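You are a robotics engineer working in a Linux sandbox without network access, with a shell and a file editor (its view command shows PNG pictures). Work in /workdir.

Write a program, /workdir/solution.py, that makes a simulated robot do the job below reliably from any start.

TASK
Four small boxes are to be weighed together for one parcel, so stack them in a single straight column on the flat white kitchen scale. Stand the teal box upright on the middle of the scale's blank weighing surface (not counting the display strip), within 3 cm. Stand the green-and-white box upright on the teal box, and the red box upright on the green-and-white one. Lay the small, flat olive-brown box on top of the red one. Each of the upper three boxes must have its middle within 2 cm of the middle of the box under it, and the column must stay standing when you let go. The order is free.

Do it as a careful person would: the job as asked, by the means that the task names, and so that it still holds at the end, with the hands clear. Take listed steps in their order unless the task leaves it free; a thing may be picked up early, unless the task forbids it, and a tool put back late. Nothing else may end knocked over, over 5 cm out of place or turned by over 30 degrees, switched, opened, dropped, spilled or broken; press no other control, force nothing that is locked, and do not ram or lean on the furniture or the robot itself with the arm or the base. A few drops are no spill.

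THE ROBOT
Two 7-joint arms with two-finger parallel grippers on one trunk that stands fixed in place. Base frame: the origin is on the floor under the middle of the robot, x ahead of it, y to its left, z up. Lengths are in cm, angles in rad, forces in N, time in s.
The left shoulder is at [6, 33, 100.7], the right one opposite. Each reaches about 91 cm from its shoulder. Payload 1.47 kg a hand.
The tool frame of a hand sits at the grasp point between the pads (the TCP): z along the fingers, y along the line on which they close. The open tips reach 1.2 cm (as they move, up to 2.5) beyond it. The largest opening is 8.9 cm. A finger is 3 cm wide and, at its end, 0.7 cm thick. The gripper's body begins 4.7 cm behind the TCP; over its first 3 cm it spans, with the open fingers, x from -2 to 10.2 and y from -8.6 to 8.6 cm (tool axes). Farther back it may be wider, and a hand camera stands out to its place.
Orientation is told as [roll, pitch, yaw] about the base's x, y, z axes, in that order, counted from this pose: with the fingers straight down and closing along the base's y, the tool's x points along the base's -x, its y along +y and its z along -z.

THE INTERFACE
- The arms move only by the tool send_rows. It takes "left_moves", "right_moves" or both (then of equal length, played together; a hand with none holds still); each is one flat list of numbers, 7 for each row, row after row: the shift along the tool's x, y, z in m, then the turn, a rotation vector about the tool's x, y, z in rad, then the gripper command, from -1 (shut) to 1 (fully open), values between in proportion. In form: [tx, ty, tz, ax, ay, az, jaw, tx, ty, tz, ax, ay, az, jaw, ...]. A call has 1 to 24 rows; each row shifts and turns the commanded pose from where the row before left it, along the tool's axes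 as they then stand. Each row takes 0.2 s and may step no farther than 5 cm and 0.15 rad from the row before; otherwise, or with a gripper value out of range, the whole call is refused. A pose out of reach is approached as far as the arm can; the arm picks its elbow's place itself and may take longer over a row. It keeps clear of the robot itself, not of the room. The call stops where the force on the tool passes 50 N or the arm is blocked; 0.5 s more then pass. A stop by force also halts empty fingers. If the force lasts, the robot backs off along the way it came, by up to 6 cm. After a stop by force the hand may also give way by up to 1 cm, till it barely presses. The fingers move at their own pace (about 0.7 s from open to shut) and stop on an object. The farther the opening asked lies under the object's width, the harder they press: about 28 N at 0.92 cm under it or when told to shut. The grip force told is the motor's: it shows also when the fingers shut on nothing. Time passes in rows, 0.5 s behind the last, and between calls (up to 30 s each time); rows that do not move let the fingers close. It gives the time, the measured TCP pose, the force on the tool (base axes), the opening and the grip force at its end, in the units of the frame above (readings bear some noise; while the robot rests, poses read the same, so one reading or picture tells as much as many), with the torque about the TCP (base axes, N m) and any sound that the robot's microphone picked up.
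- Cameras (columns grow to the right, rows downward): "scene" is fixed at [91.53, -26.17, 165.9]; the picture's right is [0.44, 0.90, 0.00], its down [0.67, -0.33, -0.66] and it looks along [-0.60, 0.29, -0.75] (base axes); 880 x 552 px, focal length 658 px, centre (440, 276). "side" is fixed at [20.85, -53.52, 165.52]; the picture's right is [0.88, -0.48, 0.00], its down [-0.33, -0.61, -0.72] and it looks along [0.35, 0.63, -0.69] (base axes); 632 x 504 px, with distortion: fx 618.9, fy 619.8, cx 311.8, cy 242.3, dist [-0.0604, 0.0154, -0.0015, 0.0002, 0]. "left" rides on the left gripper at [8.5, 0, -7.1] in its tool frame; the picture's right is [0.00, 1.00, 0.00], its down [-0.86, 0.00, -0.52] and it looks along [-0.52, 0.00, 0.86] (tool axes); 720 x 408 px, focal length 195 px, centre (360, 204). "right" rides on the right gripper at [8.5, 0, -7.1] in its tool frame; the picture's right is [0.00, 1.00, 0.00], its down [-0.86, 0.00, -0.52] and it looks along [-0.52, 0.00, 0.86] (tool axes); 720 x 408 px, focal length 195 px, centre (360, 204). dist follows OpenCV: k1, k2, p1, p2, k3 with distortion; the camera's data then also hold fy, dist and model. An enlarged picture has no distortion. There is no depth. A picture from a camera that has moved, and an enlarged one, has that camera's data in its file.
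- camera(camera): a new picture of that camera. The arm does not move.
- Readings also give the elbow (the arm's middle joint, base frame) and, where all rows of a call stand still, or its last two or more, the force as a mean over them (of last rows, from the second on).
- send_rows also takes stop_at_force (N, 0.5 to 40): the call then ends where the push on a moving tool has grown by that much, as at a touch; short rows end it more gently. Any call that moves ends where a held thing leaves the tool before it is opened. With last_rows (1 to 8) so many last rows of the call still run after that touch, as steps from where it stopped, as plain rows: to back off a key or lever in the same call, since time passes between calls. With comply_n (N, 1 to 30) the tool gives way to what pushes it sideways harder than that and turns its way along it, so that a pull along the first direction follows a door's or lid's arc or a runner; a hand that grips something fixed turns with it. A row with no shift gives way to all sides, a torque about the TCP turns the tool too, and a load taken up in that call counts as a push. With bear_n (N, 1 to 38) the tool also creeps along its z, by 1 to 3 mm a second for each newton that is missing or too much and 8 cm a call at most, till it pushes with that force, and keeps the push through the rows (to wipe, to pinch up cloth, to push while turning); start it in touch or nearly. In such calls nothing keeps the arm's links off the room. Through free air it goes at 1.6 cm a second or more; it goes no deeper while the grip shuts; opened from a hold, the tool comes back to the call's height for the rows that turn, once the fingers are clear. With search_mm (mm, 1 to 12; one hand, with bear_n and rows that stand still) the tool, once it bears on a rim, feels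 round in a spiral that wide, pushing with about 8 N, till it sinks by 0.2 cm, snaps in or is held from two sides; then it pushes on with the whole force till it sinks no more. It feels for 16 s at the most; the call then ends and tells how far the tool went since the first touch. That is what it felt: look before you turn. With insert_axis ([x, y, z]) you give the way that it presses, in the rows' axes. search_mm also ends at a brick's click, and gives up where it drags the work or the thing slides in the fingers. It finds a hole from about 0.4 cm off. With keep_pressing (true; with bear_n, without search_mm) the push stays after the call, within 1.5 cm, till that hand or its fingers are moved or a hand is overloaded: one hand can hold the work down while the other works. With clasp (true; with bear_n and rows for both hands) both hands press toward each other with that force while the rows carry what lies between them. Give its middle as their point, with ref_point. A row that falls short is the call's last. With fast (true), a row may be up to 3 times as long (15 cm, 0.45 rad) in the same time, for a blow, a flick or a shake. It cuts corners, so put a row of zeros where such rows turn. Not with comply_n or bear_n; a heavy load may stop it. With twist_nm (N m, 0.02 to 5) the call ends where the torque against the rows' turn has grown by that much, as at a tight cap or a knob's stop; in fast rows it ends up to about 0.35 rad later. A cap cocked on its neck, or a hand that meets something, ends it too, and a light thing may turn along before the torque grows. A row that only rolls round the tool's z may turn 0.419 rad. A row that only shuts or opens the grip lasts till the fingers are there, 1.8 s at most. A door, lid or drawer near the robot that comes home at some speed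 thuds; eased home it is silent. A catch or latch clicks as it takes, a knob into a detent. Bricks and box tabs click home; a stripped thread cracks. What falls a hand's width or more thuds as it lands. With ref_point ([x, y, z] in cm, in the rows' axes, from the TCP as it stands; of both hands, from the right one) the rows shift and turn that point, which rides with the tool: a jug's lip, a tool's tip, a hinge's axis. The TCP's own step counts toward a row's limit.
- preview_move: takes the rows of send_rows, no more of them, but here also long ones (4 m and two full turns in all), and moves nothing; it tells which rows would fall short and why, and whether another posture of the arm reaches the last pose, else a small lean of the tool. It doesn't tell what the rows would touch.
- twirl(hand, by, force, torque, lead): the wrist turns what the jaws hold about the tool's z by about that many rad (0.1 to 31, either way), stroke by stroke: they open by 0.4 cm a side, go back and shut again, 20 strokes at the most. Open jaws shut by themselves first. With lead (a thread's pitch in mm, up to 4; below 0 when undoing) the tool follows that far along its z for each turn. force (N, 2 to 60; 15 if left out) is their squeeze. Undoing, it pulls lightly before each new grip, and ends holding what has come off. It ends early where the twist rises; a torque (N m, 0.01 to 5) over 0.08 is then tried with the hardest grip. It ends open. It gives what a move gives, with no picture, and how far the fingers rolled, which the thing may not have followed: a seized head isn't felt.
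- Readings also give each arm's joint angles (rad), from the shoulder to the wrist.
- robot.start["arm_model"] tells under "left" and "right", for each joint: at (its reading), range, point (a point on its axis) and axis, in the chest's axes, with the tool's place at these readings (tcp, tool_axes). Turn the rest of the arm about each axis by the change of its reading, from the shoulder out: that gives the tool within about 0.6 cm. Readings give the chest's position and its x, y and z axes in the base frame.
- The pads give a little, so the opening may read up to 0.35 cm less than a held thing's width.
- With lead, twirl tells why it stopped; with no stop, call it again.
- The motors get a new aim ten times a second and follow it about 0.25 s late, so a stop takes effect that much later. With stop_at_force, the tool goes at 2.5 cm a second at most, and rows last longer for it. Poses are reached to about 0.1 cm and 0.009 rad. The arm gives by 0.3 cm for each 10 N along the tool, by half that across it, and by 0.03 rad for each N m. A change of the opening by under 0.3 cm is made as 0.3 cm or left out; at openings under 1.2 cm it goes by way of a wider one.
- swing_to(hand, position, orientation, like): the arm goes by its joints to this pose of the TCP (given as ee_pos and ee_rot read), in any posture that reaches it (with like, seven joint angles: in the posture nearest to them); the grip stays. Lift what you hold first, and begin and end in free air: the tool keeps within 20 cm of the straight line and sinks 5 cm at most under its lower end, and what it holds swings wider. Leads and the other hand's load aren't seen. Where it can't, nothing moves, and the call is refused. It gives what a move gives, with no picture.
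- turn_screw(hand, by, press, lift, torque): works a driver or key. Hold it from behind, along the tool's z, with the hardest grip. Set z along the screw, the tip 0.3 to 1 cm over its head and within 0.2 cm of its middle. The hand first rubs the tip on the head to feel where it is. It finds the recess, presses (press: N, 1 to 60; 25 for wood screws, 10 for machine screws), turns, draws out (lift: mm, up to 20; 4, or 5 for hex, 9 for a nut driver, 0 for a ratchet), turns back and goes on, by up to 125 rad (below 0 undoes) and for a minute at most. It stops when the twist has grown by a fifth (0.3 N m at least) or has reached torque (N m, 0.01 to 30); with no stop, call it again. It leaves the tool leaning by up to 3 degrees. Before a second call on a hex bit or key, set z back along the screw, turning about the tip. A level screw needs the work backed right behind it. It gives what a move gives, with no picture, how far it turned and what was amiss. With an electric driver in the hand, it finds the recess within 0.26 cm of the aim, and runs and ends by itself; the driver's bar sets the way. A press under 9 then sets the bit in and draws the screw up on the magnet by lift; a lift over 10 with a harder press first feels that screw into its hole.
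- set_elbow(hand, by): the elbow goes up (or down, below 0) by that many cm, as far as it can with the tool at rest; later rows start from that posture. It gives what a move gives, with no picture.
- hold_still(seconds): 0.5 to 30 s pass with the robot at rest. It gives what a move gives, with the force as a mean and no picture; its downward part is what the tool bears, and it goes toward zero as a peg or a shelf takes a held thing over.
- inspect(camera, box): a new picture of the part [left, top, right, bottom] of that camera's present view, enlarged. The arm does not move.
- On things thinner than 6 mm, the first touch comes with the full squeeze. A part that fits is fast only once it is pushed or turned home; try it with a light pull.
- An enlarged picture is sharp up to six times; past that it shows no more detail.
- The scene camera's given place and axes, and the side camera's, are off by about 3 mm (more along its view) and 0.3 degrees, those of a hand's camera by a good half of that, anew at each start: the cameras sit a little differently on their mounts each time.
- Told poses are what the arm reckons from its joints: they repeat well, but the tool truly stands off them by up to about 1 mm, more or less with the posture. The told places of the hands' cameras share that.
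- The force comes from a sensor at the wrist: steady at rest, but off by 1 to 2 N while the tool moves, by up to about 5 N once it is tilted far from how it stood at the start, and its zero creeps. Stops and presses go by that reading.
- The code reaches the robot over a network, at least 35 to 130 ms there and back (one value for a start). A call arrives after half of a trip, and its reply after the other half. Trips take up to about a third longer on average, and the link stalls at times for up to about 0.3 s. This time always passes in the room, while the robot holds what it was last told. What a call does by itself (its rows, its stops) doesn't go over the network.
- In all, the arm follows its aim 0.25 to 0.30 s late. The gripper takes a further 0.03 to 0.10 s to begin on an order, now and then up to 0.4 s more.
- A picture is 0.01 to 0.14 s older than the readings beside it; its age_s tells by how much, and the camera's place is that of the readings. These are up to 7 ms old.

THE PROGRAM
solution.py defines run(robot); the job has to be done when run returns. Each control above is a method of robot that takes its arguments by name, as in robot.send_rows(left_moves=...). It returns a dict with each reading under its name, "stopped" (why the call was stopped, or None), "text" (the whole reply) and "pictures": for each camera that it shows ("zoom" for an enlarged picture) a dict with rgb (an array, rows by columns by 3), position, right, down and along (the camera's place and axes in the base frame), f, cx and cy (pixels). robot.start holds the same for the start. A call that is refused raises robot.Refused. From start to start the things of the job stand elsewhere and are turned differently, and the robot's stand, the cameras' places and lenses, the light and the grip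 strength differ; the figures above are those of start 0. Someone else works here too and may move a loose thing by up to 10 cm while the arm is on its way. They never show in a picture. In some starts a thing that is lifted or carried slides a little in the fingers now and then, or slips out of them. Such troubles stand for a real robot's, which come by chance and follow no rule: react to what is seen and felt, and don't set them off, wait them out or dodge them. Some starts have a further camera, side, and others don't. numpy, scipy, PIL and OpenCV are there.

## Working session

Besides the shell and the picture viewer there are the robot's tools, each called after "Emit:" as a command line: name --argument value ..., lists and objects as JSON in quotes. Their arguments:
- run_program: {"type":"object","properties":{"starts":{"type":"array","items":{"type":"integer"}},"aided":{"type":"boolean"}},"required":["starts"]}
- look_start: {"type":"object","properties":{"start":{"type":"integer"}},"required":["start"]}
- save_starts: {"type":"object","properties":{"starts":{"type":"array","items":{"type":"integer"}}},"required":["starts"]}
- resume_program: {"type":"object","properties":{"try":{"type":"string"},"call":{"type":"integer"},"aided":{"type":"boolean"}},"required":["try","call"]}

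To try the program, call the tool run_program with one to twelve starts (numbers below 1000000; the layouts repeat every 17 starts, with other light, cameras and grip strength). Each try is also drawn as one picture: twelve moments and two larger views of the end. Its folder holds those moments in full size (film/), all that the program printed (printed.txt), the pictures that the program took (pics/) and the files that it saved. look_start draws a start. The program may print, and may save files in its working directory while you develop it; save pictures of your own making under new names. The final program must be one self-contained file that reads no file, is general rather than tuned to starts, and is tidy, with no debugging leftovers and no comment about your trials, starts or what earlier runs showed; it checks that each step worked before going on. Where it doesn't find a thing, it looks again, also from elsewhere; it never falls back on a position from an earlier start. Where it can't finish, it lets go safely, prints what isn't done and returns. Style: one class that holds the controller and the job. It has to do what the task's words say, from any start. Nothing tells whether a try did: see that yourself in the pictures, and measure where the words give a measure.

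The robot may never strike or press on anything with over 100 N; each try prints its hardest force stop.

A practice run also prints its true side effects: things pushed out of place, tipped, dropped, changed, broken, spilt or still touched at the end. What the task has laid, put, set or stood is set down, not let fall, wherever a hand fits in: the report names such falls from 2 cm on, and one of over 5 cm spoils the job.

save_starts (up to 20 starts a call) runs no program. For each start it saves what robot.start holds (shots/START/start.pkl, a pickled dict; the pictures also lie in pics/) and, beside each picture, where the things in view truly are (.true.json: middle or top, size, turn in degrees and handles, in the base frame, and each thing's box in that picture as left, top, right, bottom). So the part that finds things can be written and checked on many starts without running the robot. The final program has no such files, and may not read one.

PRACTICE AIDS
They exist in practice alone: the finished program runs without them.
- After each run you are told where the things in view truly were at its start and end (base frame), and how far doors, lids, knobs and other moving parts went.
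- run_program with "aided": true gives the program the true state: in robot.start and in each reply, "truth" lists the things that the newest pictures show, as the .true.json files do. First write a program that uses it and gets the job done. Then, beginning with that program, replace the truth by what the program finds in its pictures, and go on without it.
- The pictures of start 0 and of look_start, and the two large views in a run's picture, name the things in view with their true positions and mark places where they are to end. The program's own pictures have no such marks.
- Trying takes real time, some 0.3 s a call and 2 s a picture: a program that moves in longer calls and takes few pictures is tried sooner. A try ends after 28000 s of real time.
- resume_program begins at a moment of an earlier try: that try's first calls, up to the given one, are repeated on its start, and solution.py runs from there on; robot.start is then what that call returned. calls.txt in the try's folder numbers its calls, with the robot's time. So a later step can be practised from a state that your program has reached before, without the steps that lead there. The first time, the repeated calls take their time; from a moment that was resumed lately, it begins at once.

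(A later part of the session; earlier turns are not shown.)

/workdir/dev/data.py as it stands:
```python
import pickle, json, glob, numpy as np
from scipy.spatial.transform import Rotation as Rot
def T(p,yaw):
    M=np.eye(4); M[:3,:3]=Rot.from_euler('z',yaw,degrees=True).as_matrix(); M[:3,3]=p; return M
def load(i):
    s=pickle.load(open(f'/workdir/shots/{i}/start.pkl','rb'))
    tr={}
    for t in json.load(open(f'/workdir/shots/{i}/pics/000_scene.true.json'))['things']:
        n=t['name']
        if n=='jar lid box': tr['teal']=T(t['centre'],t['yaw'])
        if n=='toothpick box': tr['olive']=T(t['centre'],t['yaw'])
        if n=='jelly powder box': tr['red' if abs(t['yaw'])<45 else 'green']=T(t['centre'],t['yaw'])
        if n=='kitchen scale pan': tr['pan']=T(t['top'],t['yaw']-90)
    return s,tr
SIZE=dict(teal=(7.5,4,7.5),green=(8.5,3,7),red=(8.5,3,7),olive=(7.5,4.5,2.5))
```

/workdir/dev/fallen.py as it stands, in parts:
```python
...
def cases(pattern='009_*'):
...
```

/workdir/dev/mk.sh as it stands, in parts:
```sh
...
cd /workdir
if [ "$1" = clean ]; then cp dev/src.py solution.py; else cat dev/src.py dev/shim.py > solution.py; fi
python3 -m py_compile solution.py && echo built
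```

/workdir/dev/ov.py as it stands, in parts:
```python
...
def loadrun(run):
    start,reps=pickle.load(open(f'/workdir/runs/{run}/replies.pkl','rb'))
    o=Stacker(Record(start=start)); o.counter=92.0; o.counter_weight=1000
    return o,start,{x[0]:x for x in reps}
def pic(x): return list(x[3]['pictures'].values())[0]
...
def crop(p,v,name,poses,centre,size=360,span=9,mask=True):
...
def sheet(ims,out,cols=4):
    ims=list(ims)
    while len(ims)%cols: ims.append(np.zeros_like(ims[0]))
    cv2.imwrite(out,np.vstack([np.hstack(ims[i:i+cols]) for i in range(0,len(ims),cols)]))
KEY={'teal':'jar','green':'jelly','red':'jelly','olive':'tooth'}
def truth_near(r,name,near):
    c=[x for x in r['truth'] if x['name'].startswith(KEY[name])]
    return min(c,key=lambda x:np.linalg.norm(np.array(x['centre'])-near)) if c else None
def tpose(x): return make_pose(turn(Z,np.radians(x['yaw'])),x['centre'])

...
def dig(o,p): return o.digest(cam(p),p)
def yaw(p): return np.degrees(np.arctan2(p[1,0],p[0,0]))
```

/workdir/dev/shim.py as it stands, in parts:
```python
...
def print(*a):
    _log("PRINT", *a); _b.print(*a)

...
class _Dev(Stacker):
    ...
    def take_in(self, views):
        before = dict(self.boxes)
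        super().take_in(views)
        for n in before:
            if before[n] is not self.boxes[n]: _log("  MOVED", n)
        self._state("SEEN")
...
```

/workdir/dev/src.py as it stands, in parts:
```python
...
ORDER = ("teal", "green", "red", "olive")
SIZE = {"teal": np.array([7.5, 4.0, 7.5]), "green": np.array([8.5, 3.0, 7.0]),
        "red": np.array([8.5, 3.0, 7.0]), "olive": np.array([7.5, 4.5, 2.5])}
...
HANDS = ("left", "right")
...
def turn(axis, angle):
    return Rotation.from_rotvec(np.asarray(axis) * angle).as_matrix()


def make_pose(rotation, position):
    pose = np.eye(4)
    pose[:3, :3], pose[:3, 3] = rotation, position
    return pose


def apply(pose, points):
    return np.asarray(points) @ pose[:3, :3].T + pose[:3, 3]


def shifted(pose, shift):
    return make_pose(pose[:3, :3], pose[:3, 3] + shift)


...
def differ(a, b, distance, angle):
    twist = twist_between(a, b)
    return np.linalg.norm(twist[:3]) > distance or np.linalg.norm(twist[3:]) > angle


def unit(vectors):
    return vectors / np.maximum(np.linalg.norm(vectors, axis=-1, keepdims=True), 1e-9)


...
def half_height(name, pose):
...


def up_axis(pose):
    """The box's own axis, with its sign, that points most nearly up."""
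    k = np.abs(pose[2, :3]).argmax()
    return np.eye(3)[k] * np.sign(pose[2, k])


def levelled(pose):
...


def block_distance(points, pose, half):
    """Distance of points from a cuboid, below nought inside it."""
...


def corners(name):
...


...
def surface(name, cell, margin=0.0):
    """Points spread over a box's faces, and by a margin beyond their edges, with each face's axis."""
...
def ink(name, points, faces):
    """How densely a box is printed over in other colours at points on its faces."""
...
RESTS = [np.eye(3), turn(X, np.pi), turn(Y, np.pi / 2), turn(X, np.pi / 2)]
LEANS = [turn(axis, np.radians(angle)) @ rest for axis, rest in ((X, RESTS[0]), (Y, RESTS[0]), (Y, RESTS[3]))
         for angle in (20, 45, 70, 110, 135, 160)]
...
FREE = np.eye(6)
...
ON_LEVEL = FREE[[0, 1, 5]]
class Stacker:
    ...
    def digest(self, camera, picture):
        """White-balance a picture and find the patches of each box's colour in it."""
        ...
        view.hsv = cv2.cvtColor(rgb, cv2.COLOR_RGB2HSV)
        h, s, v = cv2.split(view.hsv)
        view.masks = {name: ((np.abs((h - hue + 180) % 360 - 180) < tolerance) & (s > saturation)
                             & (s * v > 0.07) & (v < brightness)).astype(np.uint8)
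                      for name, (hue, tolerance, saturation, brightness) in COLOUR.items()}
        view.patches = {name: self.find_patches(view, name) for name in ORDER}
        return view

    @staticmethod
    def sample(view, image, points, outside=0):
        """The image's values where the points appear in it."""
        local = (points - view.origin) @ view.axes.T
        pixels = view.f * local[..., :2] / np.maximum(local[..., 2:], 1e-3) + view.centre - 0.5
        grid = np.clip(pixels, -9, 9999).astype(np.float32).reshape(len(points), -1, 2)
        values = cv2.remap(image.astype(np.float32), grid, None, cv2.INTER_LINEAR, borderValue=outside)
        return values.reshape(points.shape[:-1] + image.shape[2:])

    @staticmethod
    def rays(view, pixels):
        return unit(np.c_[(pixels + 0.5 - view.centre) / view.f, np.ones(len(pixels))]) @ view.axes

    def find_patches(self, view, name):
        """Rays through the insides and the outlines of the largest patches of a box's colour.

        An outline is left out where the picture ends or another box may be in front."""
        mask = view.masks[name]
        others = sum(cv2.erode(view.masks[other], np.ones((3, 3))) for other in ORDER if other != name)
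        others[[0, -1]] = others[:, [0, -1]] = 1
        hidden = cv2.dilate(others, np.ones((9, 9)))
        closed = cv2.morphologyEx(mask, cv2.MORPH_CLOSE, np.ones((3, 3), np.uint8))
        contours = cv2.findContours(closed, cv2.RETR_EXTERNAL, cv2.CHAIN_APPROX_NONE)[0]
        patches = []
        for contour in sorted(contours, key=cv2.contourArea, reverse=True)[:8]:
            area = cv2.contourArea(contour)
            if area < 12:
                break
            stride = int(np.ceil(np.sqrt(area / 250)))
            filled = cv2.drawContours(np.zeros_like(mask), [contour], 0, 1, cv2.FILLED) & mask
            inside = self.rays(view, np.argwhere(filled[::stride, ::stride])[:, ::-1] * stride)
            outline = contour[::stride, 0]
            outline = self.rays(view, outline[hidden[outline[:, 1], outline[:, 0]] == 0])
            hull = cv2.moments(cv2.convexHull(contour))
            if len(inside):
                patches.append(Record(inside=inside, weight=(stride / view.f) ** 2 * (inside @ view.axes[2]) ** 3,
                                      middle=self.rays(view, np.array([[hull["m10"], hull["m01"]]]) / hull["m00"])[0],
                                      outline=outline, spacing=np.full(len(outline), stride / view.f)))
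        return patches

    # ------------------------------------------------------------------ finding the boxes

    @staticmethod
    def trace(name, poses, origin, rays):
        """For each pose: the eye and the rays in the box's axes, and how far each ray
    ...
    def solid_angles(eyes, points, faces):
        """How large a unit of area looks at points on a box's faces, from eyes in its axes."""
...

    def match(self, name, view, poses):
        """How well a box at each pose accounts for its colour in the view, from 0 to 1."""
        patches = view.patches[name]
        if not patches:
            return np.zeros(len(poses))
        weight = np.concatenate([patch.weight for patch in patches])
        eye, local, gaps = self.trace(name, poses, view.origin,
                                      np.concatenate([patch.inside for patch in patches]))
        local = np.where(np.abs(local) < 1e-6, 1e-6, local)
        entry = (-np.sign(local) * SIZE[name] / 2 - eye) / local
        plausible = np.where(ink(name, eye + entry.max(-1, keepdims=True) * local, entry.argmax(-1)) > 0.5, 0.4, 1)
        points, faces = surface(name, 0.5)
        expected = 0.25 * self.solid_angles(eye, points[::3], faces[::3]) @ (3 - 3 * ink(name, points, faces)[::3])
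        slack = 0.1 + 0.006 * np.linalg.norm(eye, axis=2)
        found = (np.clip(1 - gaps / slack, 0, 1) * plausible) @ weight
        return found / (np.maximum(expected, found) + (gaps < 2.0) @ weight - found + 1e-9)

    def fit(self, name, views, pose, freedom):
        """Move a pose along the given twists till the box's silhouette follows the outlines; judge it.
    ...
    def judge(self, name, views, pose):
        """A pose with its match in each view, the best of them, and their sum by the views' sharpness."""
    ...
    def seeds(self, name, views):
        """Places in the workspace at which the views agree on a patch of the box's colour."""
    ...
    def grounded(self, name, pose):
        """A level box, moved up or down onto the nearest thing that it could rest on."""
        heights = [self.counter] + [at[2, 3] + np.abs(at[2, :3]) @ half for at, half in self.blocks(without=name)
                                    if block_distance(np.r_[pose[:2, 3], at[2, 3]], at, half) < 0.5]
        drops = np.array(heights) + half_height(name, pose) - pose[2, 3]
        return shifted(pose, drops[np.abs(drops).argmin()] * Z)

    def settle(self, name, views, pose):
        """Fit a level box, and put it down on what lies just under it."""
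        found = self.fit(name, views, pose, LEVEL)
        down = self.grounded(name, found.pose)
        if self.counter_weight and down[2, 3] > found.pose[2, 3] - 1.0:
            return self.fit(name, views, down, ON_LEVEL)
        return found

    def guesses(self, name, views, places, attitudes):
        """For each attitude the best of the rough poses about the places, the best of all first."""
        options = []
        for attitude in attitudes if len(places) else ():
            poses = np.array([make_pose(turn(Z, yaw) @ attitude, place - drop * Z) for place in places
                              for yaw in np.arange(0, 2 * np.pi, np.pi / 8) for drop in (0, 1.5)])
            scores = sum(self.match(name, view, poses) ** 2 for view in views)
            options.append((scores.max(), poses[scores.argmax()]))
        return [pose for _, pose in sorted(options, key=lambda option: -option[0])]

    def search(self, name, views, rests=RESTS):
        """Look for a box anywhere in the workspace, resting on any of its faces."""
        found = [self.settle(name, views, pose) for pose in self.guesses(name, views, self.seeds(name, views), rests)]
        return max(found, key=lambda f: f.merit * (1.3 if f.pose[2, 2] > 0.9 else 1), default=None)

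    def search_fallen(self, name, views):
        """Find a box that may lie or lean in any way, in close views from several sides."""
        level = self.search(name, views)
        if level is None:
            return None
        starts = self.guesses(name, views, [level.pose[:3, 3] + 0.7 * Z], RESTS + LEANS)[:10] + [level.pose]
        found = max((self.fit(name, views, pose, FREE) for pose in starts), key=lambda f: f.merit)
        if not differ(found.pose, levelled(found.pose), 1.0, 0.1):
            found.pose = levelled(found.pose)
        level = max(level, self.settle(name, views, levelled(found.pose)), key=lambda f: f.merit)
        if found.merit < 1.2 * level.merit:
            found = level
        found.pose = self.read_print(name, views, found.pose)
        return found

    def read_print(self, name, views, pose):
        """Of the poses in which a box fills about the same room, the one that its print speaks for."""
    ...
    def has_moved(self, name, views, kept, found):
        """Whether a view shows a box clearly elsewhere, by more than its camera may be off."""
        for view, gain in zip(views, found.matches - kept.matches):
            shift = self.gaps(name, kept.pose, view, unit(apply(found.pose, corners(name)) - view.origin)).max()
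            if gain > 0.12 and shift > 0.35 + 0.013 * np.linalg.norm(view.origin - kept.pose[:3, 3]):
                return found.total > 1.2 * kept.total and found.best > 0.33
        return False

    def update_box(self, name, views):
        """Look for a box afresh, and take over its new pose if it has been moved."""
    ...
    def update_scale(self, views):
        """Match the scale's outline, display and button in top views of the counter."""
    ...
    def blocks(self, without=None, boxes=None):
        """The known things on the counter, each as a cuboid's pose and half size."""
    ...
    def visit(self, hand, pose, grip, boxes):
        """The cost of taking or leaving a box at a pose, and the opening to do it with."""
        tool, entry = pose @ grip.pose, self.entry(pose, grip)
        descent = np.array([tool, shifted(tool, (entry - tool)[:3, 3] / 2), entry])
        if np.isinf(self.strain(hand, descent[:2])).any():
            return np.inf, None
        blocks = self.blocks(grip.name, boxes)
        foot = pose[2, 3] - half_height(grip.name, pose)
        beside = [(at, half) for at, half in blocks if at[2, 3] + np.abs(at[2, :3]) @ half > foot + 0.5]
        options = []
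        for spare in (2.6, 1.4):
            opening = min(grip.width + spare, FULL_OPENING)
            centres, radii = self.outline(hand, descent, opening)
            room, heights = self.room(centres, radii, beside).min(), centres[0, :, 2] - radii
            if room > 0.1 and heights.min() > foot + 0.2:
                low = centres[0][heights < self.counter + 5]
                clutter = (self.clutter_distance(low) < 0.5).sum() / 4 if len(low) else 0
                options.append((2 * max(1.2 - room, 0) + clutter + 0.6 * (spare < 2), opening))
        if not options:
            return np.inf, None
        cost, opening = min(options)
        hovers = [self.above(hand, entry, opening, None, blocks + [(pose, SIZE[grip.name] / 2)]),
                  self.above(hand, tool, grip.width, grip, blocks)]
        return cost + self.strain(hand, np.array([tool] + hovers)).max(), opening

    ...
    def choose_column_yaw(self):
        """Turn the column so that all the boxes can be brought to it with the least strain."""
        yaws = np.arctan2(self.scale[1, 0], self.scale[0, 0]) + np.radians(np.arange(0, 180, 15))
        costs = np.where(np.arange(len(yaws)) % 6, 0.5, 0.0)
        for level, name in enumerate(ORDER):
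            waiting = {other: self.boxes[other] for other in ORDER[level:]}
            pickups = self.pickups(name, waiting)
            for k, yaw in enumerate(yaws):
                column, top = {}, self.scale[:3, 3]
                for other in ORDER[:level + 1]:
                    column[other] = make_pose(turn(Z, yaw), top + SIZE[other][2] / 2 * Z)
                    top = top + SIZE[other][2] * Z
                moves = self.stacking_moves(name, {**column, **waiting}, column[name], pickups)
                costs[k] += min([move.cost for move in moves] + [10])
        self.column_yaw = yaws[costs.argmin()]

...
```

View /workdir/dev/m1.png

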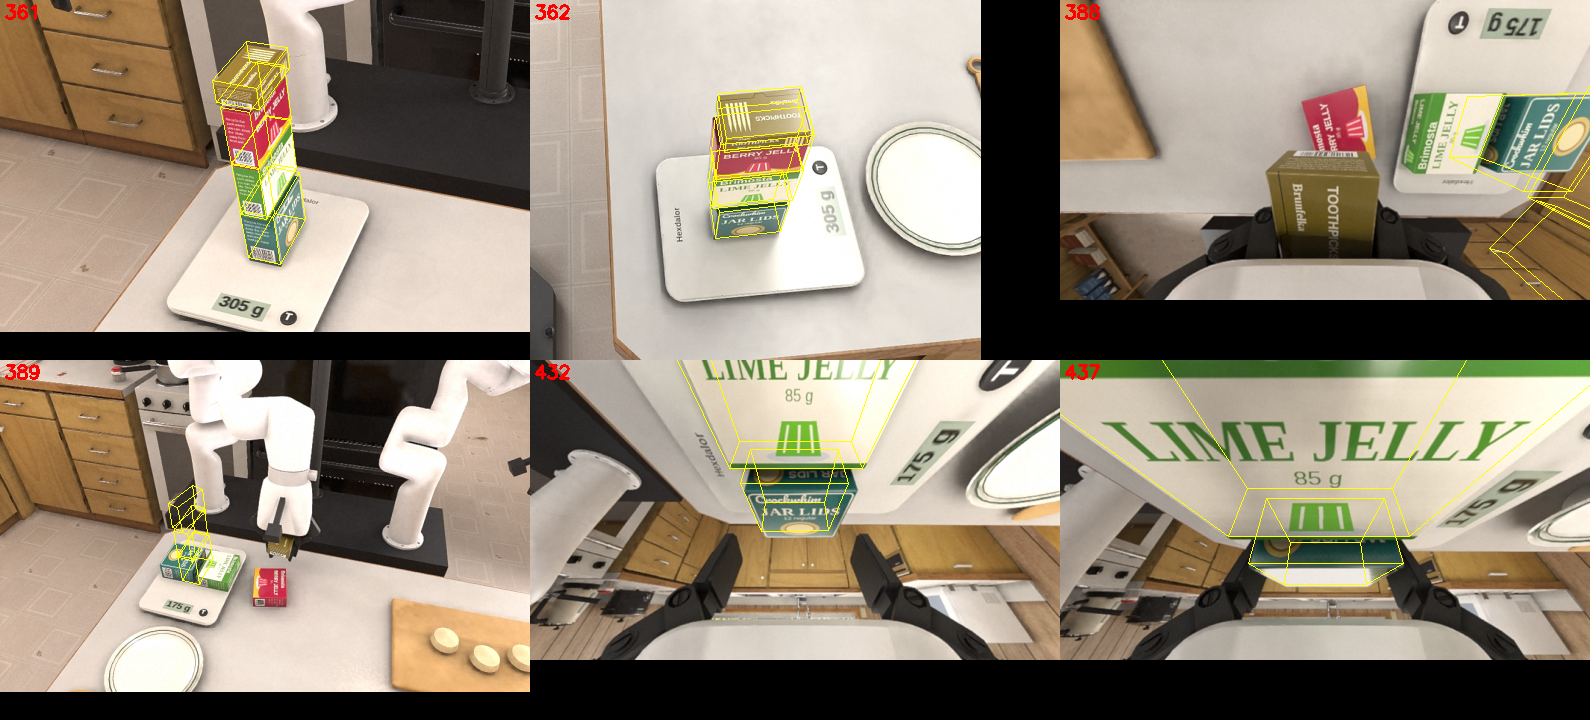

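```bash
cd /workdir; cp dev/src.py dev/src_v3.py; python3 - <<'E'
import re
p='dev/src.py'; s=open(p).read()
def rep(a,b,n=1):
    global s
    assert s.count(a)==n,(s.count(a),a)
    s=s.replace(a,b)

# --- occlusion-aware match
rep('''    def match(self, name, view, poses):
        """How well a box at each pose accounts for its colour in the view, from 0 to 1."""
        patches = view.patches[name]
        if not patches:
            return np.zeros(len(poses))
        weight = np.concatenate([patch.weight for patch in patches])
        eye, local, gaps = self.trace(name, poses, view.origin,
                                      np.concatenate([patch.inside for patch in patches]))
        local = np.where(np.abs(local) < 1e-6, 1e-6, local)
        entry = (-np.sign(local) * SIZE[name] / 2 - eye) / local
        plausible = np.where(ink(name, eye + entry.max(-1, keepdims=True) * local, entry.argmax(-1)) > 0.5, 0.4, 1)
        points, faces = surface(name, 0.5)
        expected = 0.25 * self.solid_angles(eye, points[::3], faces[::3]) @ (3 - 3 * ink(name, points, faces)[::3])
        slack = 0.1 + 0.006 * np.linalg.norm(eye, axis=2)
        found = (np.clip(1 - gaps / slack, 0, 1) * plausible) @ weight
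        return found / (np.maximum(expected, found) + (gaps < 2.0) @ weight - found + 1e-9)
''','''    @staticmethod
    def colour_rays(name, view):
        """The rays through all patches of a box's colour, and the solid angle that each stands for."""
        patches = view.patches[name]
        return (np.concatenate([patch.inside for patch in patches]),
                np.concatenate([patch.weight for patch in patches]))

    def in_sight(self, name, view, spots):
        """Which of the spots lie in the picture, and not behind another box than the named one."""
        seen = self.sample(view, view.masks[name], spots, outside=-9) >= 0
        for pose, half in self.blocks(without=name):
            eye = apply(np.linalg.inv(pose), view.origin)
            sights = (spots - view.origin) @ pose[:3, :3] + 1e-9
            near, far = np.sort([(-half - eye) / sights, (half - eye) / sights], axis=0)
            seen &= (near.max(1) > np.minimum(far.min(1), 0.99)) | (near.max(1) < 0)
        return seen

    def match(self, name, view, poses):
        """How well a box at each pose accounts for its colour in the view, from 0 to 1.

        For a single pose, allowance is made for what the view cannot show of it."""
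        if not view.patches[name]:
            return np.zeros(len(poses))
        rays, weight = self.colour_rays(name, view)
        eye, local, gaps = self.trace(name, poses, view.origin, rays)
        local = np.where(np.abs(local) < 1e-6, 1e-6, local)
        entry = (-np.sign(local) * SIZE[name] / 2 - eye) / local
        plausible = np.where(ink(name, eye + entry.max(-1, keepdims=True) * local, entry.argmax(-1)) > 0.5, 0.4, 1)
        points, faces = (values[::3] for values in surface(name, 0.5))
        shown = 0.75 * self.solid_angles(eye, points, faces) * (1 - ink(name, points, faces))
        expected = shown.sum(1)
        if len(poses) == 1:
            expected = np.maximum(shown @ self.in_sight(name, view, apply(poses[0], points)), 0.4 * expected)
        slack = 0.1 + 0.006 * np.linalg.norm(eye, axis=2)
        found = (np.clip(1 - gaps / slack, 0, 1) * plausible) @ weight
        return found / (np.maximum(expected, found) + (gaps < 2.0) @ weight - found + 1e-9)
''')

rep('''        if self.counter_weight and down[2, 3] > found.pose[2, 3] - 1.0:
            return self.fit(name, views, down, ON_LEVEL)
        return found
''','''        if self.counter_weight and down[2, 3] > found.pose[2, 3] - 1.0:
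            return self.fit(name, views, down, ON_LEVEL)
        if self.counter_weight and down[2, 3] < found.pose[2, 3] - 3.0:
            found.merit *= 0.7
        return found
''')

rep('''        found = [self.settle(name, views, pose) for pose in self.guesses(name, views, self.seeds(name, views), rests)]
        return max(found, key=lambda f: f.merit * (1.3 if f.pose[2, 2] > 0.9 else 1), default=None)
''','''        starts = self.guesses(name, views, self.seeds(name, views), rests)
        starts += [levelled(self.boxes[name])] if name in self.boxes else []
        return max((self.settle(name, views, pose) for pose in starts),
                   key=lambda f: f.merit * (1.3 if f.pose[2, 2] > 0.9 else 1), default=None)
''')

rep('''        level = self.search(name, views)
        if level is None:
            return None
        starts = self.guesses(name, views, [level.pose[:3, 3] + 0.7 * Z], RESTS + LEANS)[:10] + [level.pose]
        found = max((self.fit(name, views, pose, FREE) for pose in starts), key=lambda f: f.merit)
        if not differ(found.pose, levelled(found.pose), 1.0, 0.1):
            found.pose = levelled(found.pose)
        level = max(level, self.settle(name, views, levelled(found.pose)), key=lambda f: f.merit)
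        if found.merit < 1.2 * level.merit:
            found = level
        found.pose = self.read_print(name, views, found.pose)
        return found
''','''        level = self.search(name, views)
        starts = self.guesses(name, views, [level.pose[:3, 3] + 0.7 * Z], RESTS + LEANS)[:10] + [level.pose]
        found = max((self.fit(name, views, pose, FREE) for pose in starts), key=lambda f: f.merit)
        level = max(level, self.settle(name, views, levelled(found.pose)), key=lambda f: f.merit)
        if found.merit < 1.2 * level.merit or not differ(found.pose, levelled(found.pose), 1.0, 0.16):
            found = level
        sunk = self.counter + half_height(name, found.pose) - found.pose[2, 3]
        found.pose = self.read_print(name, views, shifted(found.pose, max(sunk, 0) * Z))
        return found
''')

rep('''        """Whether a view shows a box clearly elsewhere, by more than its camera may be off."""
        for view, gain in zip(views, found.matches - kept.matches):
            shift = self.gaps(name, kept.pose, view, unit(apply(found.pose, corners(name)) - view.origin)).max()
            if gain > 0.12 and shift > 0.35 + 0.013 * np.linalg.norm(view.origin - kept.pose[:3, 3]):
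                return found.total > 1.2 * kept.total and found.best > 0.33
        return False
''','''        """Whether a view shows part of a box outside its old silhouette, by more than the camera may be off."""
        for view in itertools.compress(views, found.matches > 0.2):
            rays, weight = self.colour_rays(name, view)
            weight = weight * (self.gaps(name, found.pose, view, rays) < 0)
            slack = 0.3 + 0.009 * np.linalg.norm(view.origin - kept.pose[:3, 3])
            if weight @ (self.gaps(name, kept.pose, view, rays) > slack) > 0.06 * weight.sum():
                return found.total > 1.15 * kept.total and found.best > 0.33
        return False
''')
open(p,'w').write(s)
E
cat > dev/t_moved.py <<'E'
import sys,glob,os; sys.path.insert(0,'/workdir/dev')
from ov import *
noside='ns' in sys.argv
runs=[a for a in sys.argv[1:] if a!='ns']
def true_of(tr,name,allboxes):
    c=[x for x in tr if x['name'].startswith(KEY[name])]
    return c
for run in runs:
    o,start,R=loadrun(run); ns=sorted(R); groups=[]
    for n in ns:
        if groups and n==groups[-1][-1]+1 and R[n][2]['camera'] not in HANDS and R[n][2]['camera'] not in [R[m][2]['camera'] for m in groups[-1]]: groups[-1].append(n)
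        else: groups.append([n])
    cnt=0
    for g in groups:
        if len(g)<2 or len(R[g[-1]])<5: continue
        st=R[g[-1]][4]; views=[o.digest(R[n][2]['camera'],pic(R[n])) for n in g if not (noside and R[n][2]['camera']=='side')]
        tr=[x for n in g for x in R[n][3].get('truth') or []]
        o.boxes=dict(st['boxes']); o.scale=st['scale']; o.counter=st['counter']; o.load=st['load'] and Record(**st['load'])
        for name in ORDER:
            if o.load and o.load.name==name: continue
            before=o.boxes[name]; o.unseen=set(); o.update_box(name,views); after=o.boxes[name]; cnt+=1
            c=[np.array(x['centre']) for x in tr if x['name'].startswith(KEY[name])]
            if not c: continue
            e0,e1=(min(np.linalg.norm(x-p[:3,3]) for x in c) for p in (before,after))
            moved=after is not before
            if moved or e0>1.0 or o.unseen: print(run,g[0],name,'MOVED' if moved else 'kept','unseen' if o.unseen else '','err before %.1f after %.1f'%(e0,e1),'FALSE' if moved and e0<0.8 else 'MISS' if e1>1.2 else '')
    print(run,cnt,'checks',flush=True)
E
(python3 dev/t_moved.py 010_start0 010_start1 010_start2 010_start3 010_start4 > dev/o1.txt 2>&1 &  python3 dev/t_moved.py 010_start5 > dev/o2.txt 2>&1; wait); cat dev/o1.txt dev/o2.txt | cut -c1-120 | head -90
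```

```text
010_start0 48 checks
010_start1 7 teal MOVED  err before 8.2 after 0.5 
010_start1 60 checks
010_start2 7 teal MOVED  err before 7.7 after 0.2 
010_start2 60 checks
010_start3 18 teal MOVED  err before 3.4 after 0.2 
010_start3 34 olive kept unseen err before 0.3 after 0.3 
010_start3 64 checks
010_start4 95 olive MOVED  err before 4.3 after 0.3 
010_start4 100 teal kept unseen err before 0.4 after 0.4 
010_start4 100 green kept unseen err before 0.4 after 0.4 
010_start4 60 checks
010_start5 85 red MOVED  err before 2.4 after 0.6 
010_start5 91 teal MOVED  err before 3.7 after 4.1 MISS
010_start5 91 green MOVED  err before 3.6 after 0.8 
010_start5 91 red MOVED  err before 7.8 after 2.6 MISS
010_start5 104 teal MOVED  err before 3.7 after 2.4 MISS
010_start5 104 green MOVED  err before 3.6 after 0.7 
010_start5 104 olive kept unseen err before 0.4 after 0.4 
010_start5 120 teal kept  err before 3.7 after 3.7 MISS
010_start5 120 green MOVED  err before 3.6 after 0.3 
010_start5 123 teal kept  err before 3.7 after 3.7 MISS
010_start5 128 teal MOVED  err before 3.7 after 4.0 MISS
010_start5 142 teal MOVED  err before 3.7 after 3.2 MISS
010_start5 152 teal MOVED  err before 3.6 after 0.2 
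010_start5 172 olive kept unseen err before 0.4 after 0.4 
010_start5 363 red kept  err before 20.7 after 20.7 MISS
010_start5 378 red kept  err before 14.9 after 14.9 MISS
010_start5 388 teal MOVED  err before 3.5 after 0.2 
010_start5 388 green MOVED  err before 10.6 after 0.3 
010_start5 388 red MOVED  err before 17.8 after 0.1 
010_start5 359 checks
```

```bash
cd /workdir; cat > dev/t_one.py <<'E'
import sys; sys.path.insert(0,'/workdir/dev')
from ov import *
run,name=sys.argv[1:3]; o,start,R=loadrun(run); ims=[]
for grp in sys.argv[3:]:
    g=list(map(int,grp.split(',')))
    st=R[g[-1]][4]; views=[o.digest(R[n][2]['camera'],pic(R[n])) for n in g]
    o.boxes=dict(st['boxes']); o.scale=st['scale']; o.counter=st['counter']; o.load=st['load'] and Record(**st['load'])
    tr=[x for n in g for x in R[n][3].get('truth') or []]
    t=truth_near({'truth':tr},name,o.boxes[name][:3,3]); T=tpose(t)
    f=o.search(name,views); k=o.judge(name,views,o.boxes[name]); tt=o.settle(name,views,T)
    for tag,x in (('found',f),('kept',k),('true',tt)): print(grp,tag,x.pose[:3,3],x.pose[2,:3],round(yaw(x.pose)),x.matches,'tot %.2f'%x.total,'merit %.1f'%getattr(x,'merit',0))
    for n,v in zip(g,views): ims.append(crop(pic(R[n]),v,name,[(f.pose,(0,0,255)),(tt.pose,(0,255,255))],T[:3,3],span=11))
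sheet(ims,'/workdir/dev/m1.png',4)
E
python3 dev/t_one.py 010_start5 teal 91,92 120,121,122 128,129,130
```

```text
91,92 found [ 53.73 -19.57  95.56] [0. 0. 1.] -38 [0.54 0.19] tot 0.33 merit 2.3
91,92 kept [ 55.39 -14.04  97.36] [ 0. -0.  1.] -45 [0.25 0.19] tot 0.10 merit 0.0
91,92 true [ 57.19 -17.49  97.36] [0. 0. 1.] 136 [0.5  0.33] tot 0.36 merit 4.0
120,121,122 found [ 59.55 -13.99  95.56] [-0.  0.  1.] -40 [0.03 0.28 0.01] tot 0.05 merit 0.9
120,121,122 kept [ 55.39 -14.04  97.36] [ 0. -0.  1.] -45 [0.05 0.24 0.12] tot 0.05 merit 0.0
120,121,122 true [ 57.32 -17.13  97.36] [0. 0. 1.] 126 [0.04 0.44 0.24] tot 0.15 merit 1.6Traceback (most recent call last):
  File "/workdir/dev/t_one.py", line 6, in <module>
    st=R[g[-1]][4]; views=[o.digest(R[n][2]['camera'],pic(R[n])) for n in g]
       ~^^^^^^^
KeyError: 130
```

View /workdir/dev/m1.png

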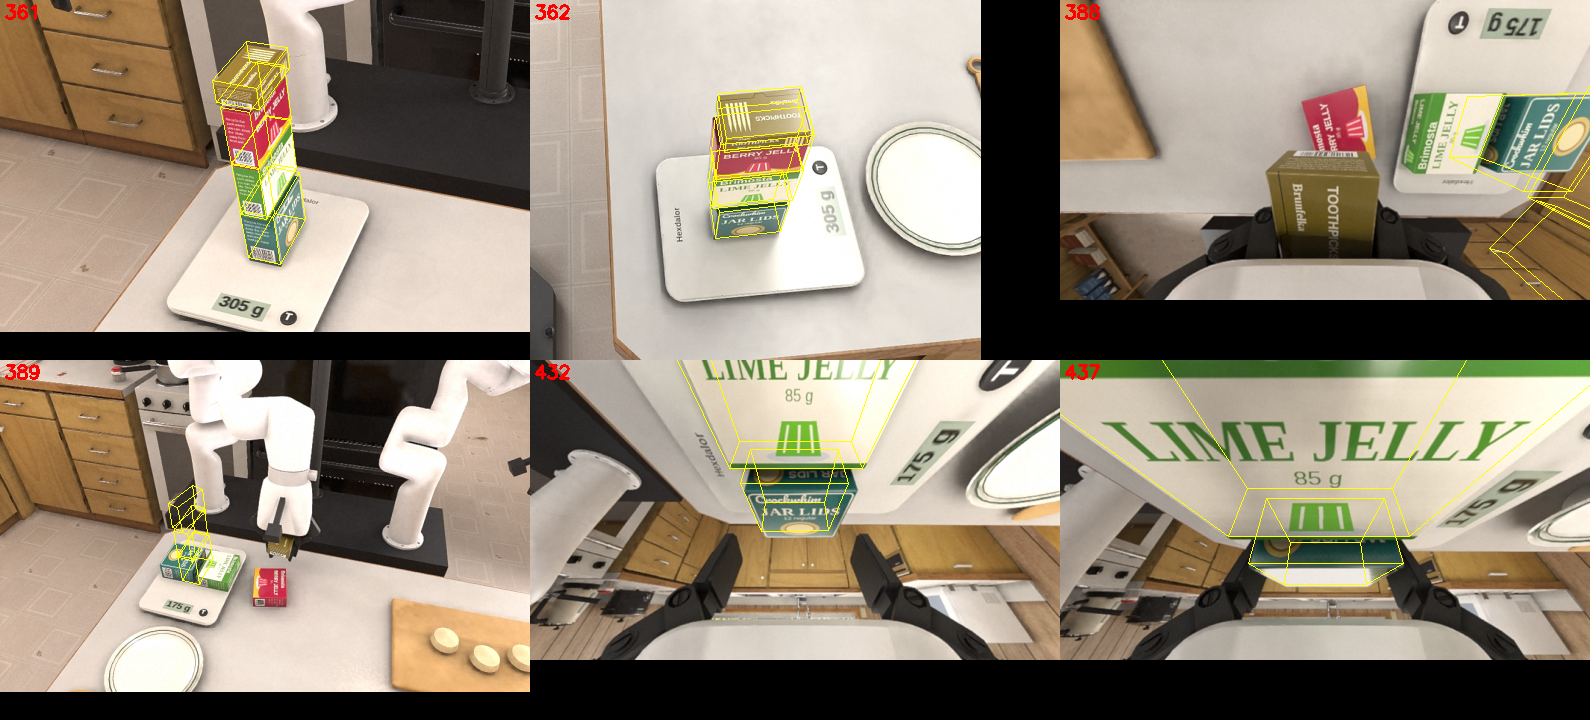

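```bash
cd /workdir; cat > dev/ed.py <<'E'
p='/workdir/dev/src.py'; s=open(p).read()
def rep(a,b,n=1):
    global s
    assert s.count(a)==n,(s.count(a),a)
    s=s.replace(a,b)
def save(): open(p,'w').write(s)
E
python3 - <<'E'
import sys; sys.path.insert(0,'dev')
from ed import *
rep('''        heights = [self.counter] + [at[2, 3] + np.abs(at[2, :3]) @ half for at, half in self.blocks(without=name)
                                    if block_distance(np.r_[pose[:2, 3], at[2, 3]], at, half) < 0.5]
        drops = np.array(heights) + half_height(name, pose) - pose[2, 3]
''','''        def tops(blocks):
            return [top(at, half) for at, half in blocks if block_distance(np.r_[pose[:2, 3], at[2, 3]], at, half) < 0.5]

        heights = (tops(self.blocks(boxes={})) or [self.counter]) + tops(self.blocks(without=name))
        drops = np.array(heights) + half_height(name, pose) - pose[2, 3]
''')
rep('''def up_axis(pose):''','''def top(pose, half):
    """The height of a cuboid's highest corner."""
    return pose[2, 3] + np.abs(pose[2, :3]) @ half


def up_axis(pose):''')
rep('''if at[2, 3] + np.abs(at[2, :3]) @ half > foot + 0.5]''','''if top(at, half) > foot + 0.5]''')
rep('''                column, top = {}, self.scale[:3, 3]
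                for other in ORDER[:level + 1]:
                    column[other] = make_pose(turn(Z, yaw), top + SIZE[other][2] / 2 * Z)
                    top = top + SIZE[other][2] * Z
''','''                column, seat = {}, self.scale[:3, 3]
                for other in ORDER[:level + 1]:
                    column[other] = make_pose(turn(Z, yaw), seat + SIZE[other][2] / 2 * Z)
                    seat = seat + SIZE[other][2] * Z
''')
save()
E
python3 dev/t_one.py 010_start5 teal 91,92 120,121,122 123,124,125; python3 dev/t_one.py 010_start5 red 91,92 363,364 378,379,380
```

```text
91,92 found [ 51.88 -20.77  93.81] [0. 1. 0.] 41 [0.57 0.04] tot 0.33 merit 2.9
91,92 kept [ 55.39 -14.04  97.36] [ 0. -0.  1.] -45 [0.25 0.19] tot 0.10 merit 0.0
91,92 true [ 57.19 -17.49  97.36] [0. 0. 1.] 136 [0.5  0.33] tot 0.36 merit 4.0
120,121,122 found [ 60.87 -13.02  97.36] [-0.  0.  1.] -40 [0.   0.24 0.  ] tot 0.04 merit 0.6
120,121,122 kept [ 55.39 -14.04  97.36] [ 0. -0.  1.] -45 [0.05 0.24 0.12] tot 0.05 merit 0.0
120,121,122 true [ 57.32 -17.13  97.36] [0. 0. 1.] 126 [0.04 0.44 0.24] tot 0.15 merit 1.6
123,124,125 found [ 60.85 -13.01  97.36] [-0.  0.  1.] -40 [0.   0.24 0.  ] tot 0.04 merit 0.6
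123,124,125 kept [ 55.39 -14.04  97.36] [ 0. -0.  1.] -45 [0.   0.19 0.15] tot 0.03 merit 0.0
123,124,125 true [ 56.97 -17.17  97.36] [0. 0. 1.] 137 [0.   0.47 0.48] tot 0.27 merit 2.9
91,92 found [ 59.51 -10.77  95.11] [0. 1. 0.] 141 [0.9  0.26] tot 0.87 merit 20.7
91,92 kept [ 57.08 -12.3  110.97] [0. 0. 1.] -48 [0.   0.06] tot 0.00 merit 0.0
91,92 true [ 57.04 -15.48 105.77] [0. 0. 1.] -38 [0.  0.1] tot 0.01 merit 0.1
363,364 found [ 38.64 -24.26  95.36] [0. 0. 1.] -51 [0.9 0. ] tot 0.81 merit 8.1
363,364 kept [ 39.52 -23.73  95.36] [0. 0. 1.] -54 [0.91 0.  ] tot 0.83 merit 0.0
363,364 true [ 55.09 -14.17 111.66] [0. 0. 1.] -179 [0.85 0.72] tot 1.25 merit 27.3
378,379,380 found [ 38.96 -24.    95.36] [0. 0. 1.] -37 [0.   0.94 0.  ] tot 0.46 merit 4.8
378,379,380 kept [ 43.09 -21.46 100.43] [0. 0. 1.] -16 [0.   0.94 0.  ] tot 0.50 merit 0.0
378,379,380 true [ 55.09 -14.19 111.66] [0. 0. 1.] -180 [0.3  0.84 0.65] tot 0.86 merit 22.5
```

View /workdir/dev/m1.png

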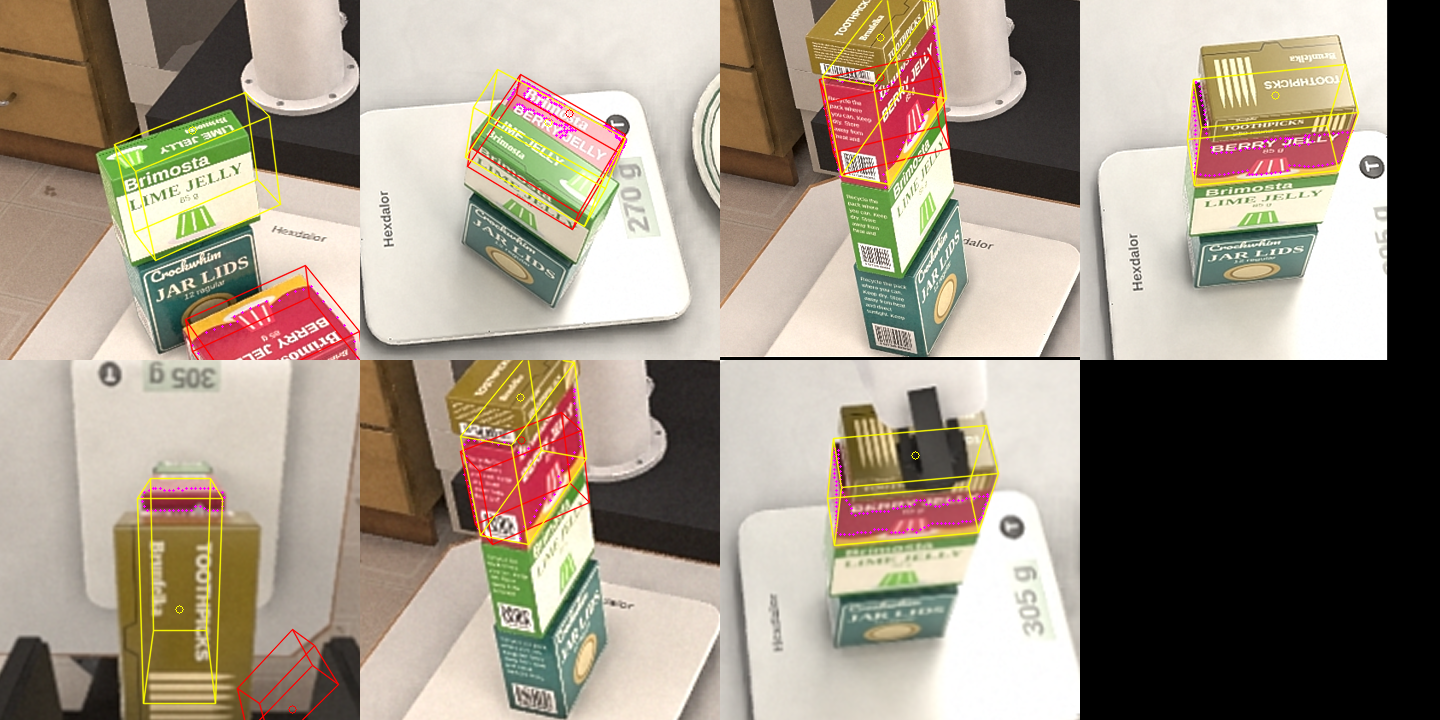

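```bash
cd /workdir; python3 - <<'E'
import sys; sys.path.insert(0,'dev')
from ed import *
rep('''        """For each attitude the best of the rough poses about the places, the best of all first."""
        options = []
        for attitude in attitudes if len(places) else ():
            poses = np.array([make_pose(turn(Z, yaw) @ attitude, place - drop * Z) for place in places
                              for yaw in np.arange(0, 2 * np.pi, np.pi / 8) for drop in (0, 1.5)])
            scores = sum(self.match(name, view, poses) ** 2 for view in views)
''','''        """For each place and attitude the best of the rough poses, the best of all first."""
        options = []
        for place, attitude in itertools.product(places, attitudes):
            poses = np.array([make_pose(turn(Z, yaw) @ attitude, place - drop * Z)
                              for yaw in np.arange(0, 2 * np.pi, np.pi / 8) for drop in (0, 1.5)])
            scores = sum(self.match(name, view, poses) for view in views)
''')
rep('''self.seeds(name, views), rests)
''','''self.seeds(name, views), rests)[:6]
''')
save()
E
python3 dev/t_one.py 010_start5 teal 91,92 120,121,122 123,124,125| grep -v kept; python3 dev/t_one.py 010_start5 red 91,92 363,364 378,379,380 | grep -v kept; cat dev/t_fall.py dev/fallen.py dev/t_start.py
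```

```text
91,92 found [ 56.52 -17.91  97.36] [0. 0. 1.] -28 [0.52 0.31] tot 0.37 merit 3.6
91,92 true [ 57.19 -17.49  97.36] [0. 0. 1.] 136 [0.5  0.33] tot 0.36 merit 4.0
120,121,122 found [ 56.32 -17.19  97.36] [0. 0. 1.] -175 [0.01 0.47 0.17] tot 0.16 merit 1.5
120,121,122 true [ 57.32 -17.13  97.36] [0. 0. 1.] 126 [0.04 0.44 0.24] tot 0.15 merit 1.6
123,124,125 found [ 56.42 -18.05  97.36] [0. 0. 1.] 155 [0.   0.5  0.34] tot 0.22 merit 2.2
123,124,125 true [ 56.97 -17.17  97.36] [0. 0. 1.] 137 [0.   0.47 0.48] tot 0.27 merit 2.9
91,92 found [ 59.59 -10.72  95.11] [0. 1. 0.] 141 [0.9  0.27] tot 0.88 merit 20.9
91,92 true [ 57.04 -15.48 105.77] [0. 0. 1.] -38 [0.  0.1] tot 0.01 merit 0.1
363,364 found [ 55.12 -14.17 111.66] [0. 0. 1.] 1 [0.85 0.71] tot 1.22 merit 26.6
363,364 true [ 55.09 -14.17 111.66] [0. 0. 1.] -179 [0.85 0.72] tot 1.25 merit 27.3
378,379,380 found [ 55.17 -14.16 111.66] [0. 0. 1.] 0 [0.3  0.85 0.65] tot 0.87 merit 22.8
378,379,380 true [ 55.09 -14.19 111.66] [0. 0. 1.] -180 [0.3  0.84 0.65] tot 0.86 merit 22.5
import sys,time; sys.path.insert(0,'/workdir/dev')
from fallen import *
ims=[];bad=0
for c in cases(*sys.argv[1:]):
    o=c.o; 
    if o.scale is None: o.update_scale([dig(o,p) for p in c.start['pictures'].values()])
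    views=[dig(o,p) for p in c.pics]; t=time.time()
    f=o.search_fallen(c.name,views)
    if f is None: print(c.run,c.name,'NONE'); continue
    e=f.pose[:3,3]-c.truth['centre']; tilt=np.degrees(np.arccos(np.clip(f.pose[2,2],-1,1)))
    flag=np.linalg.norm(e)>0.7 or abs(tilt-c.truth['tilt'])>6
    if flag or np.linalg.norm(e)>0.4: print(c.run[-3:],f'{c.name:6}',e,f"tilt {tilt:.0f}/{c.truth['tilt']}",f.matches,' '.join(f'{x.total:.2f}*{x.merit/x.total:.0f}={x.merit:.0f} t{np.degrees(np.arccos(np.clip(x.pose[2,2],-1,1))):.0f}' for x in o.dbg),f'{time.time()-t:.1f}s','<<<<' if flag else '')
    im=crop(c.pics[0],views[0],c.name,[(f.pose,(0,255,255))],f.pose[:3,3],size=200,span=7.5,mask=False); cv2.putText(im,c.run[-3:],(2,14),0,0.5,(0,0,255),1); ims.append(im)
sheet(ims,'/workdir/dev/m0.png',8)
from ov import *
import glob
def cases(pattern='009_*'):
    for d in sorted(glob.glob('/workdir/runs/'+pattern)):
        run=d.split('/')[-1]
        o,start,R=loadrun(run)
        tagged=[x for x in R.values() if 'target' in x[4]]
        allt=[t for x in tagged for t in x[3]['truth'] if 'box' in t['name']]
        for name in ORDER:
            xs=[x for x in tagged if x[4]['target']==name]
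            near=xs[-1][4]['boxes'][name][:3,3]
            t=truth_near({'truth':allt},name,near)
            yield Record(run=run,o=o,start=start,name=name,pics=[pic(x) for x in xs],truth=t,full=[pic(R[min(x[0] for x in tagged)-k]) for k in (1,2)])
import sys,time; sys.path.insert(0,'/workdir/dev')
import data
from src import *
np.set_printoptions(precision=2,suppress=True,linewidth=200)
noside='ns' in sys.argv
E=[];C=[];S=[]
for i in range(57):
    s,tr=data.load(i); o=Stacker(Record(start=s)); t=time.time()
    views=[o.digest(c,p) for c,p in s['pictures'].items() if not(noside and c=='side')]
    o.take_in(views)
    C.append(o.counter-92); msg=''
    for n in ORDER:
        if n not in o.boxes: msg+=f' {n} missing'; continue
        e=o.boxes[n][:3,3]-tr[n][:3,3]; dy=np.degrees(wrap(2*(np.arctan2(o.boxes[n][1,0],o.boxes[n][0,0])-np.arctan2(tr[n][1,0],tr[n][0,0])))/2)
        E.append(np.r_[e,dy])
        if np.linalg.norm(e[:2])>0.9 or abs(dy)>8 or o.boxes[n][2,2]<0.9 or n in o.unsettled: msg+=f' {n} {e} {dy:.0f} up{o.boxes[n][2,2]:.1f} {n in o.unsettled}'
    if o.scale is None: msg+=' noscale'
    else:
        e=o.scale[:3,3]-tr['pan'][:3,3]; S.append(e)
        if np.linalg.norm(e[:2])>1: msg+=f' scale {e}'
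    if msg: print(i,len(views),f'{C[-1]:.2f}',msg)
E=np.array(E);S=np.array(S)
print('counter',np.mean(C),np.std(C),np.min(C),np.max(C)); print('box',E.mean(0),E.std(0),np.abs(E).max(0)); print('scale',S.mean(0),S.std(0),np.abs(S).max(0), time.time()-t)
```

```bash
cd /workdir; cat > dev/t_fall.py <<'E'
import sys,time; sys.path.insert(0,'/workdir/dev')
from fallen import *
n=0;T=0;last=None
for c in cases(*sys.argv[1:]):
    o=c.o
    if o.scale is None:
        o.update_scale([dig(o,p) for p in c.start['pictures'].values()])
        o.take_in([dig(o,p) for p in c.full])
    views=[dig(o,p) for p in c.pics]; t=time.time()
    if c.name not in o.boxes: o.update_box(c.name,views)
    if c.name not in o.boxes: print(c.run,c.name,'NONE'); continue
    f=o.search_fallen(c.name,views); n+=1; T+=time.time()-t; o.boxes[c.name]=f.pose
    e=f.pose[:3,3]-c.truth['centre']; tilt=np.degrees(np.arccos(np.clip(f.pose[2,2],-1,1)))
    flag=np.linalg.norm(e)>0.7 or abs(tilt-c.truth['tilt'])>6
    if flag or np.linalg.norm(e)>0.5 or f.best<0.5: print(c.run[-3:],f'{c.name:6}',e,f"tilt {tilt:.0f}/{c.truth['tilt']}",f.matches,'<<<<' if flag else '')
print(n,'cases',T/n)
E
(python3 dev/t_fall.py > dev/o1.txt 2>&1 &  (python3 dev/t_start.py; python3 dev/t_start.py ns) > dev/o2.txt 2>&1; wait); cat dev/o1.txt dev/o2.txt | cut -c1-160 | head -70
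```

```text
101 red    [ 7.16  4.41 -3.4 ] tilt 90/22 [0.76 0.92 0.82 0.9 ] <<<<
105 olive  [-0.46 -0.22  1.76] tilt 76/0 [0.62 0.98 0.17 1.  ] <<<<
106 teal   [-0.19  0.21 -0.45] tilt 16/14 [0.75 0.74 0.53 0.61] 
009_start106 green NONE
109 teal   [-0.56  0.09  0.25] tilt 108/105 [0.82 0.92 0.71 0.62] 
109 olive  [-0.1   0.2  -0.55] tilt 17/15 [0.9  0.9  0.89 0.9 ] 
111 red    [0.27 0.15 0.3 ] tilt 0/96 [0.61 0.73 0.59 0.95] <<<<
47 cases 1.1887342726930659
15 4 -0.29  olive [ 0.15  0.94 -0.24] -2 up1.0 False
49 4 0.06  olive [-0.9   0.12  0.11] 1 up1.0 False
55 4 -0.74  olive [-0.29  1.42 -0.69] -2 up1.0 False
counter -0.36115384625672353 0.18668499000358205 -0.7397797290797143 0.05761768473257689
box [ 0.08  0.12 -0.34 -0.03] [0.24 0.24 0.19 0.99] [0.9  1.42 0.74 3.75]
scale [ 0.1   0.05 -0.36] [0.2  0.16 0.19] [0.47 0.33 0.74] 2.2755980491638184
1 3 -0.86  olive [ 0.36  0.84 -0.81] -0 up1.0 False
9 3 -0.44  olive [ 0.15  0.91 -0.39] -1 up1.0 False
11 3 -0.28  teal [-1.07 -0.55 -0.23] 1 up1.0 False
15 3 -0.49  green [-0.27  0.95 -0.49] 0 up1.0 False red [-0.92  1.81 -0.49] 1 up1.0 False olive [-0.63  1.08 -0.44] 0 up1.0 False
26 3 -0.76  red [ 0.91  0.56 -0.76] 0 up1.0 False olive [ 0.41  1.23 -0.71] 2 up1.0 False
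29 3 -0.38  olive [ 0.2   2.01 -0.33] -1 up1.0 False
32 3 -0.34  olive [-1.05  0.92 -0.29] 4 up1.0 False
33 3 -0.26  olive [-0.15  1.05 -0.21] -1 up1.0 False
46 3 -0.12  olive [-1.65  0.88 -0.07] -2 up1.0 False
49 3 0.29  olive [-1.44  0.01  0.34] 3 up1.0 False
55 3 -0.64  olive [-0.2   1.24 -0.59] -2 up1.0 False
counter -0.4220905579867456 0.22539115074491384 -0.8619226252949233 0.2930110788969955
box [ 0.15  0.15 -0.4   0.05] [0.38 0.35 0.23 1.19] [1.65 2.01 0.86 4.25]
scale [ 0.17  0.02 -0.42] [0.23 0.19 0.23] [0.53 0.33 0.86] 1.6127164363861084
```

```bash
cd /workdir; cat > dev/t_fall1.py <<'E'
import sys,time; sys.path.insert(0,'/workdir/dev')
from fallen import *
ims=[]
for a in sys.argv[1:]:
  r,name=a.split(':')
  for c in cases('009_start'+r):
    o=c.o
    if o.scale is None:
        o.update_scale([dig(o,p) for p in c.start['pictures'].values()])
        o.take_in([dig(o,p) for p in c.full])
    views=[dig(o,p) for p in c.pics]
    if c.name not in o.boxes: o.update_box(c.name,views)
    if c.name not in o.boxes: continue
    lv=o.search(c.name,views)
    f=o.search_fallen(c.name,views); o.boxes[c.name]=f.pose
    if c.name==name:
        print(a,'level',lv.pose[:3,3],lv.pose[2,:3],lv.matches,lv.merit,'final',f.pose[:3,3],f.pose[2,:3],f.merit,'truth',c.truth['centre'],c.truth['tilt'])
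        for p,v in zip(c.pics,views): ims.append(crop(p,v,name,[(f.pose,(0,255,255)),(lv.pose,(0,0,255))],f.pose[:3,3],size=330,span=9))
sheet(ims,'/workdir/dev/m1.png',4)
E
python3 dev/t_fall1.py 101:red 105:olive 111:red
```

```text
101:red level [60.76  0.51 93.5 ] [0. 1. 0.] [0.76 0.92 0.82 0.9 ] 180.99495723844555 final [60.76  0.51 93.5 ] [ 0.  1. -0.] 180.99636595805003 truth [53.6, -3.9, 96.9] 22
105:olive level [59.27 -5.29 94.25] [0. 1. 0.] [0.34 0.86 0.03 0.96] 31.960980348092704 final [59.64 -5.52 94.96] [-0.13  0.96  0.24] 50.45165672376276 truth [60.1, -5.3, 93.2] 0
111:red level [ 63.07 -16.65  98.4 ] [0. 0. 1.] [0.61 0.73 0.59 0.95] 87.16846939579668 final [ 63.07 -16.65  98.4 ] [0. 0. 1.] 87.16846939579668 truth [62.8, -16.8, 98.1] 96
```

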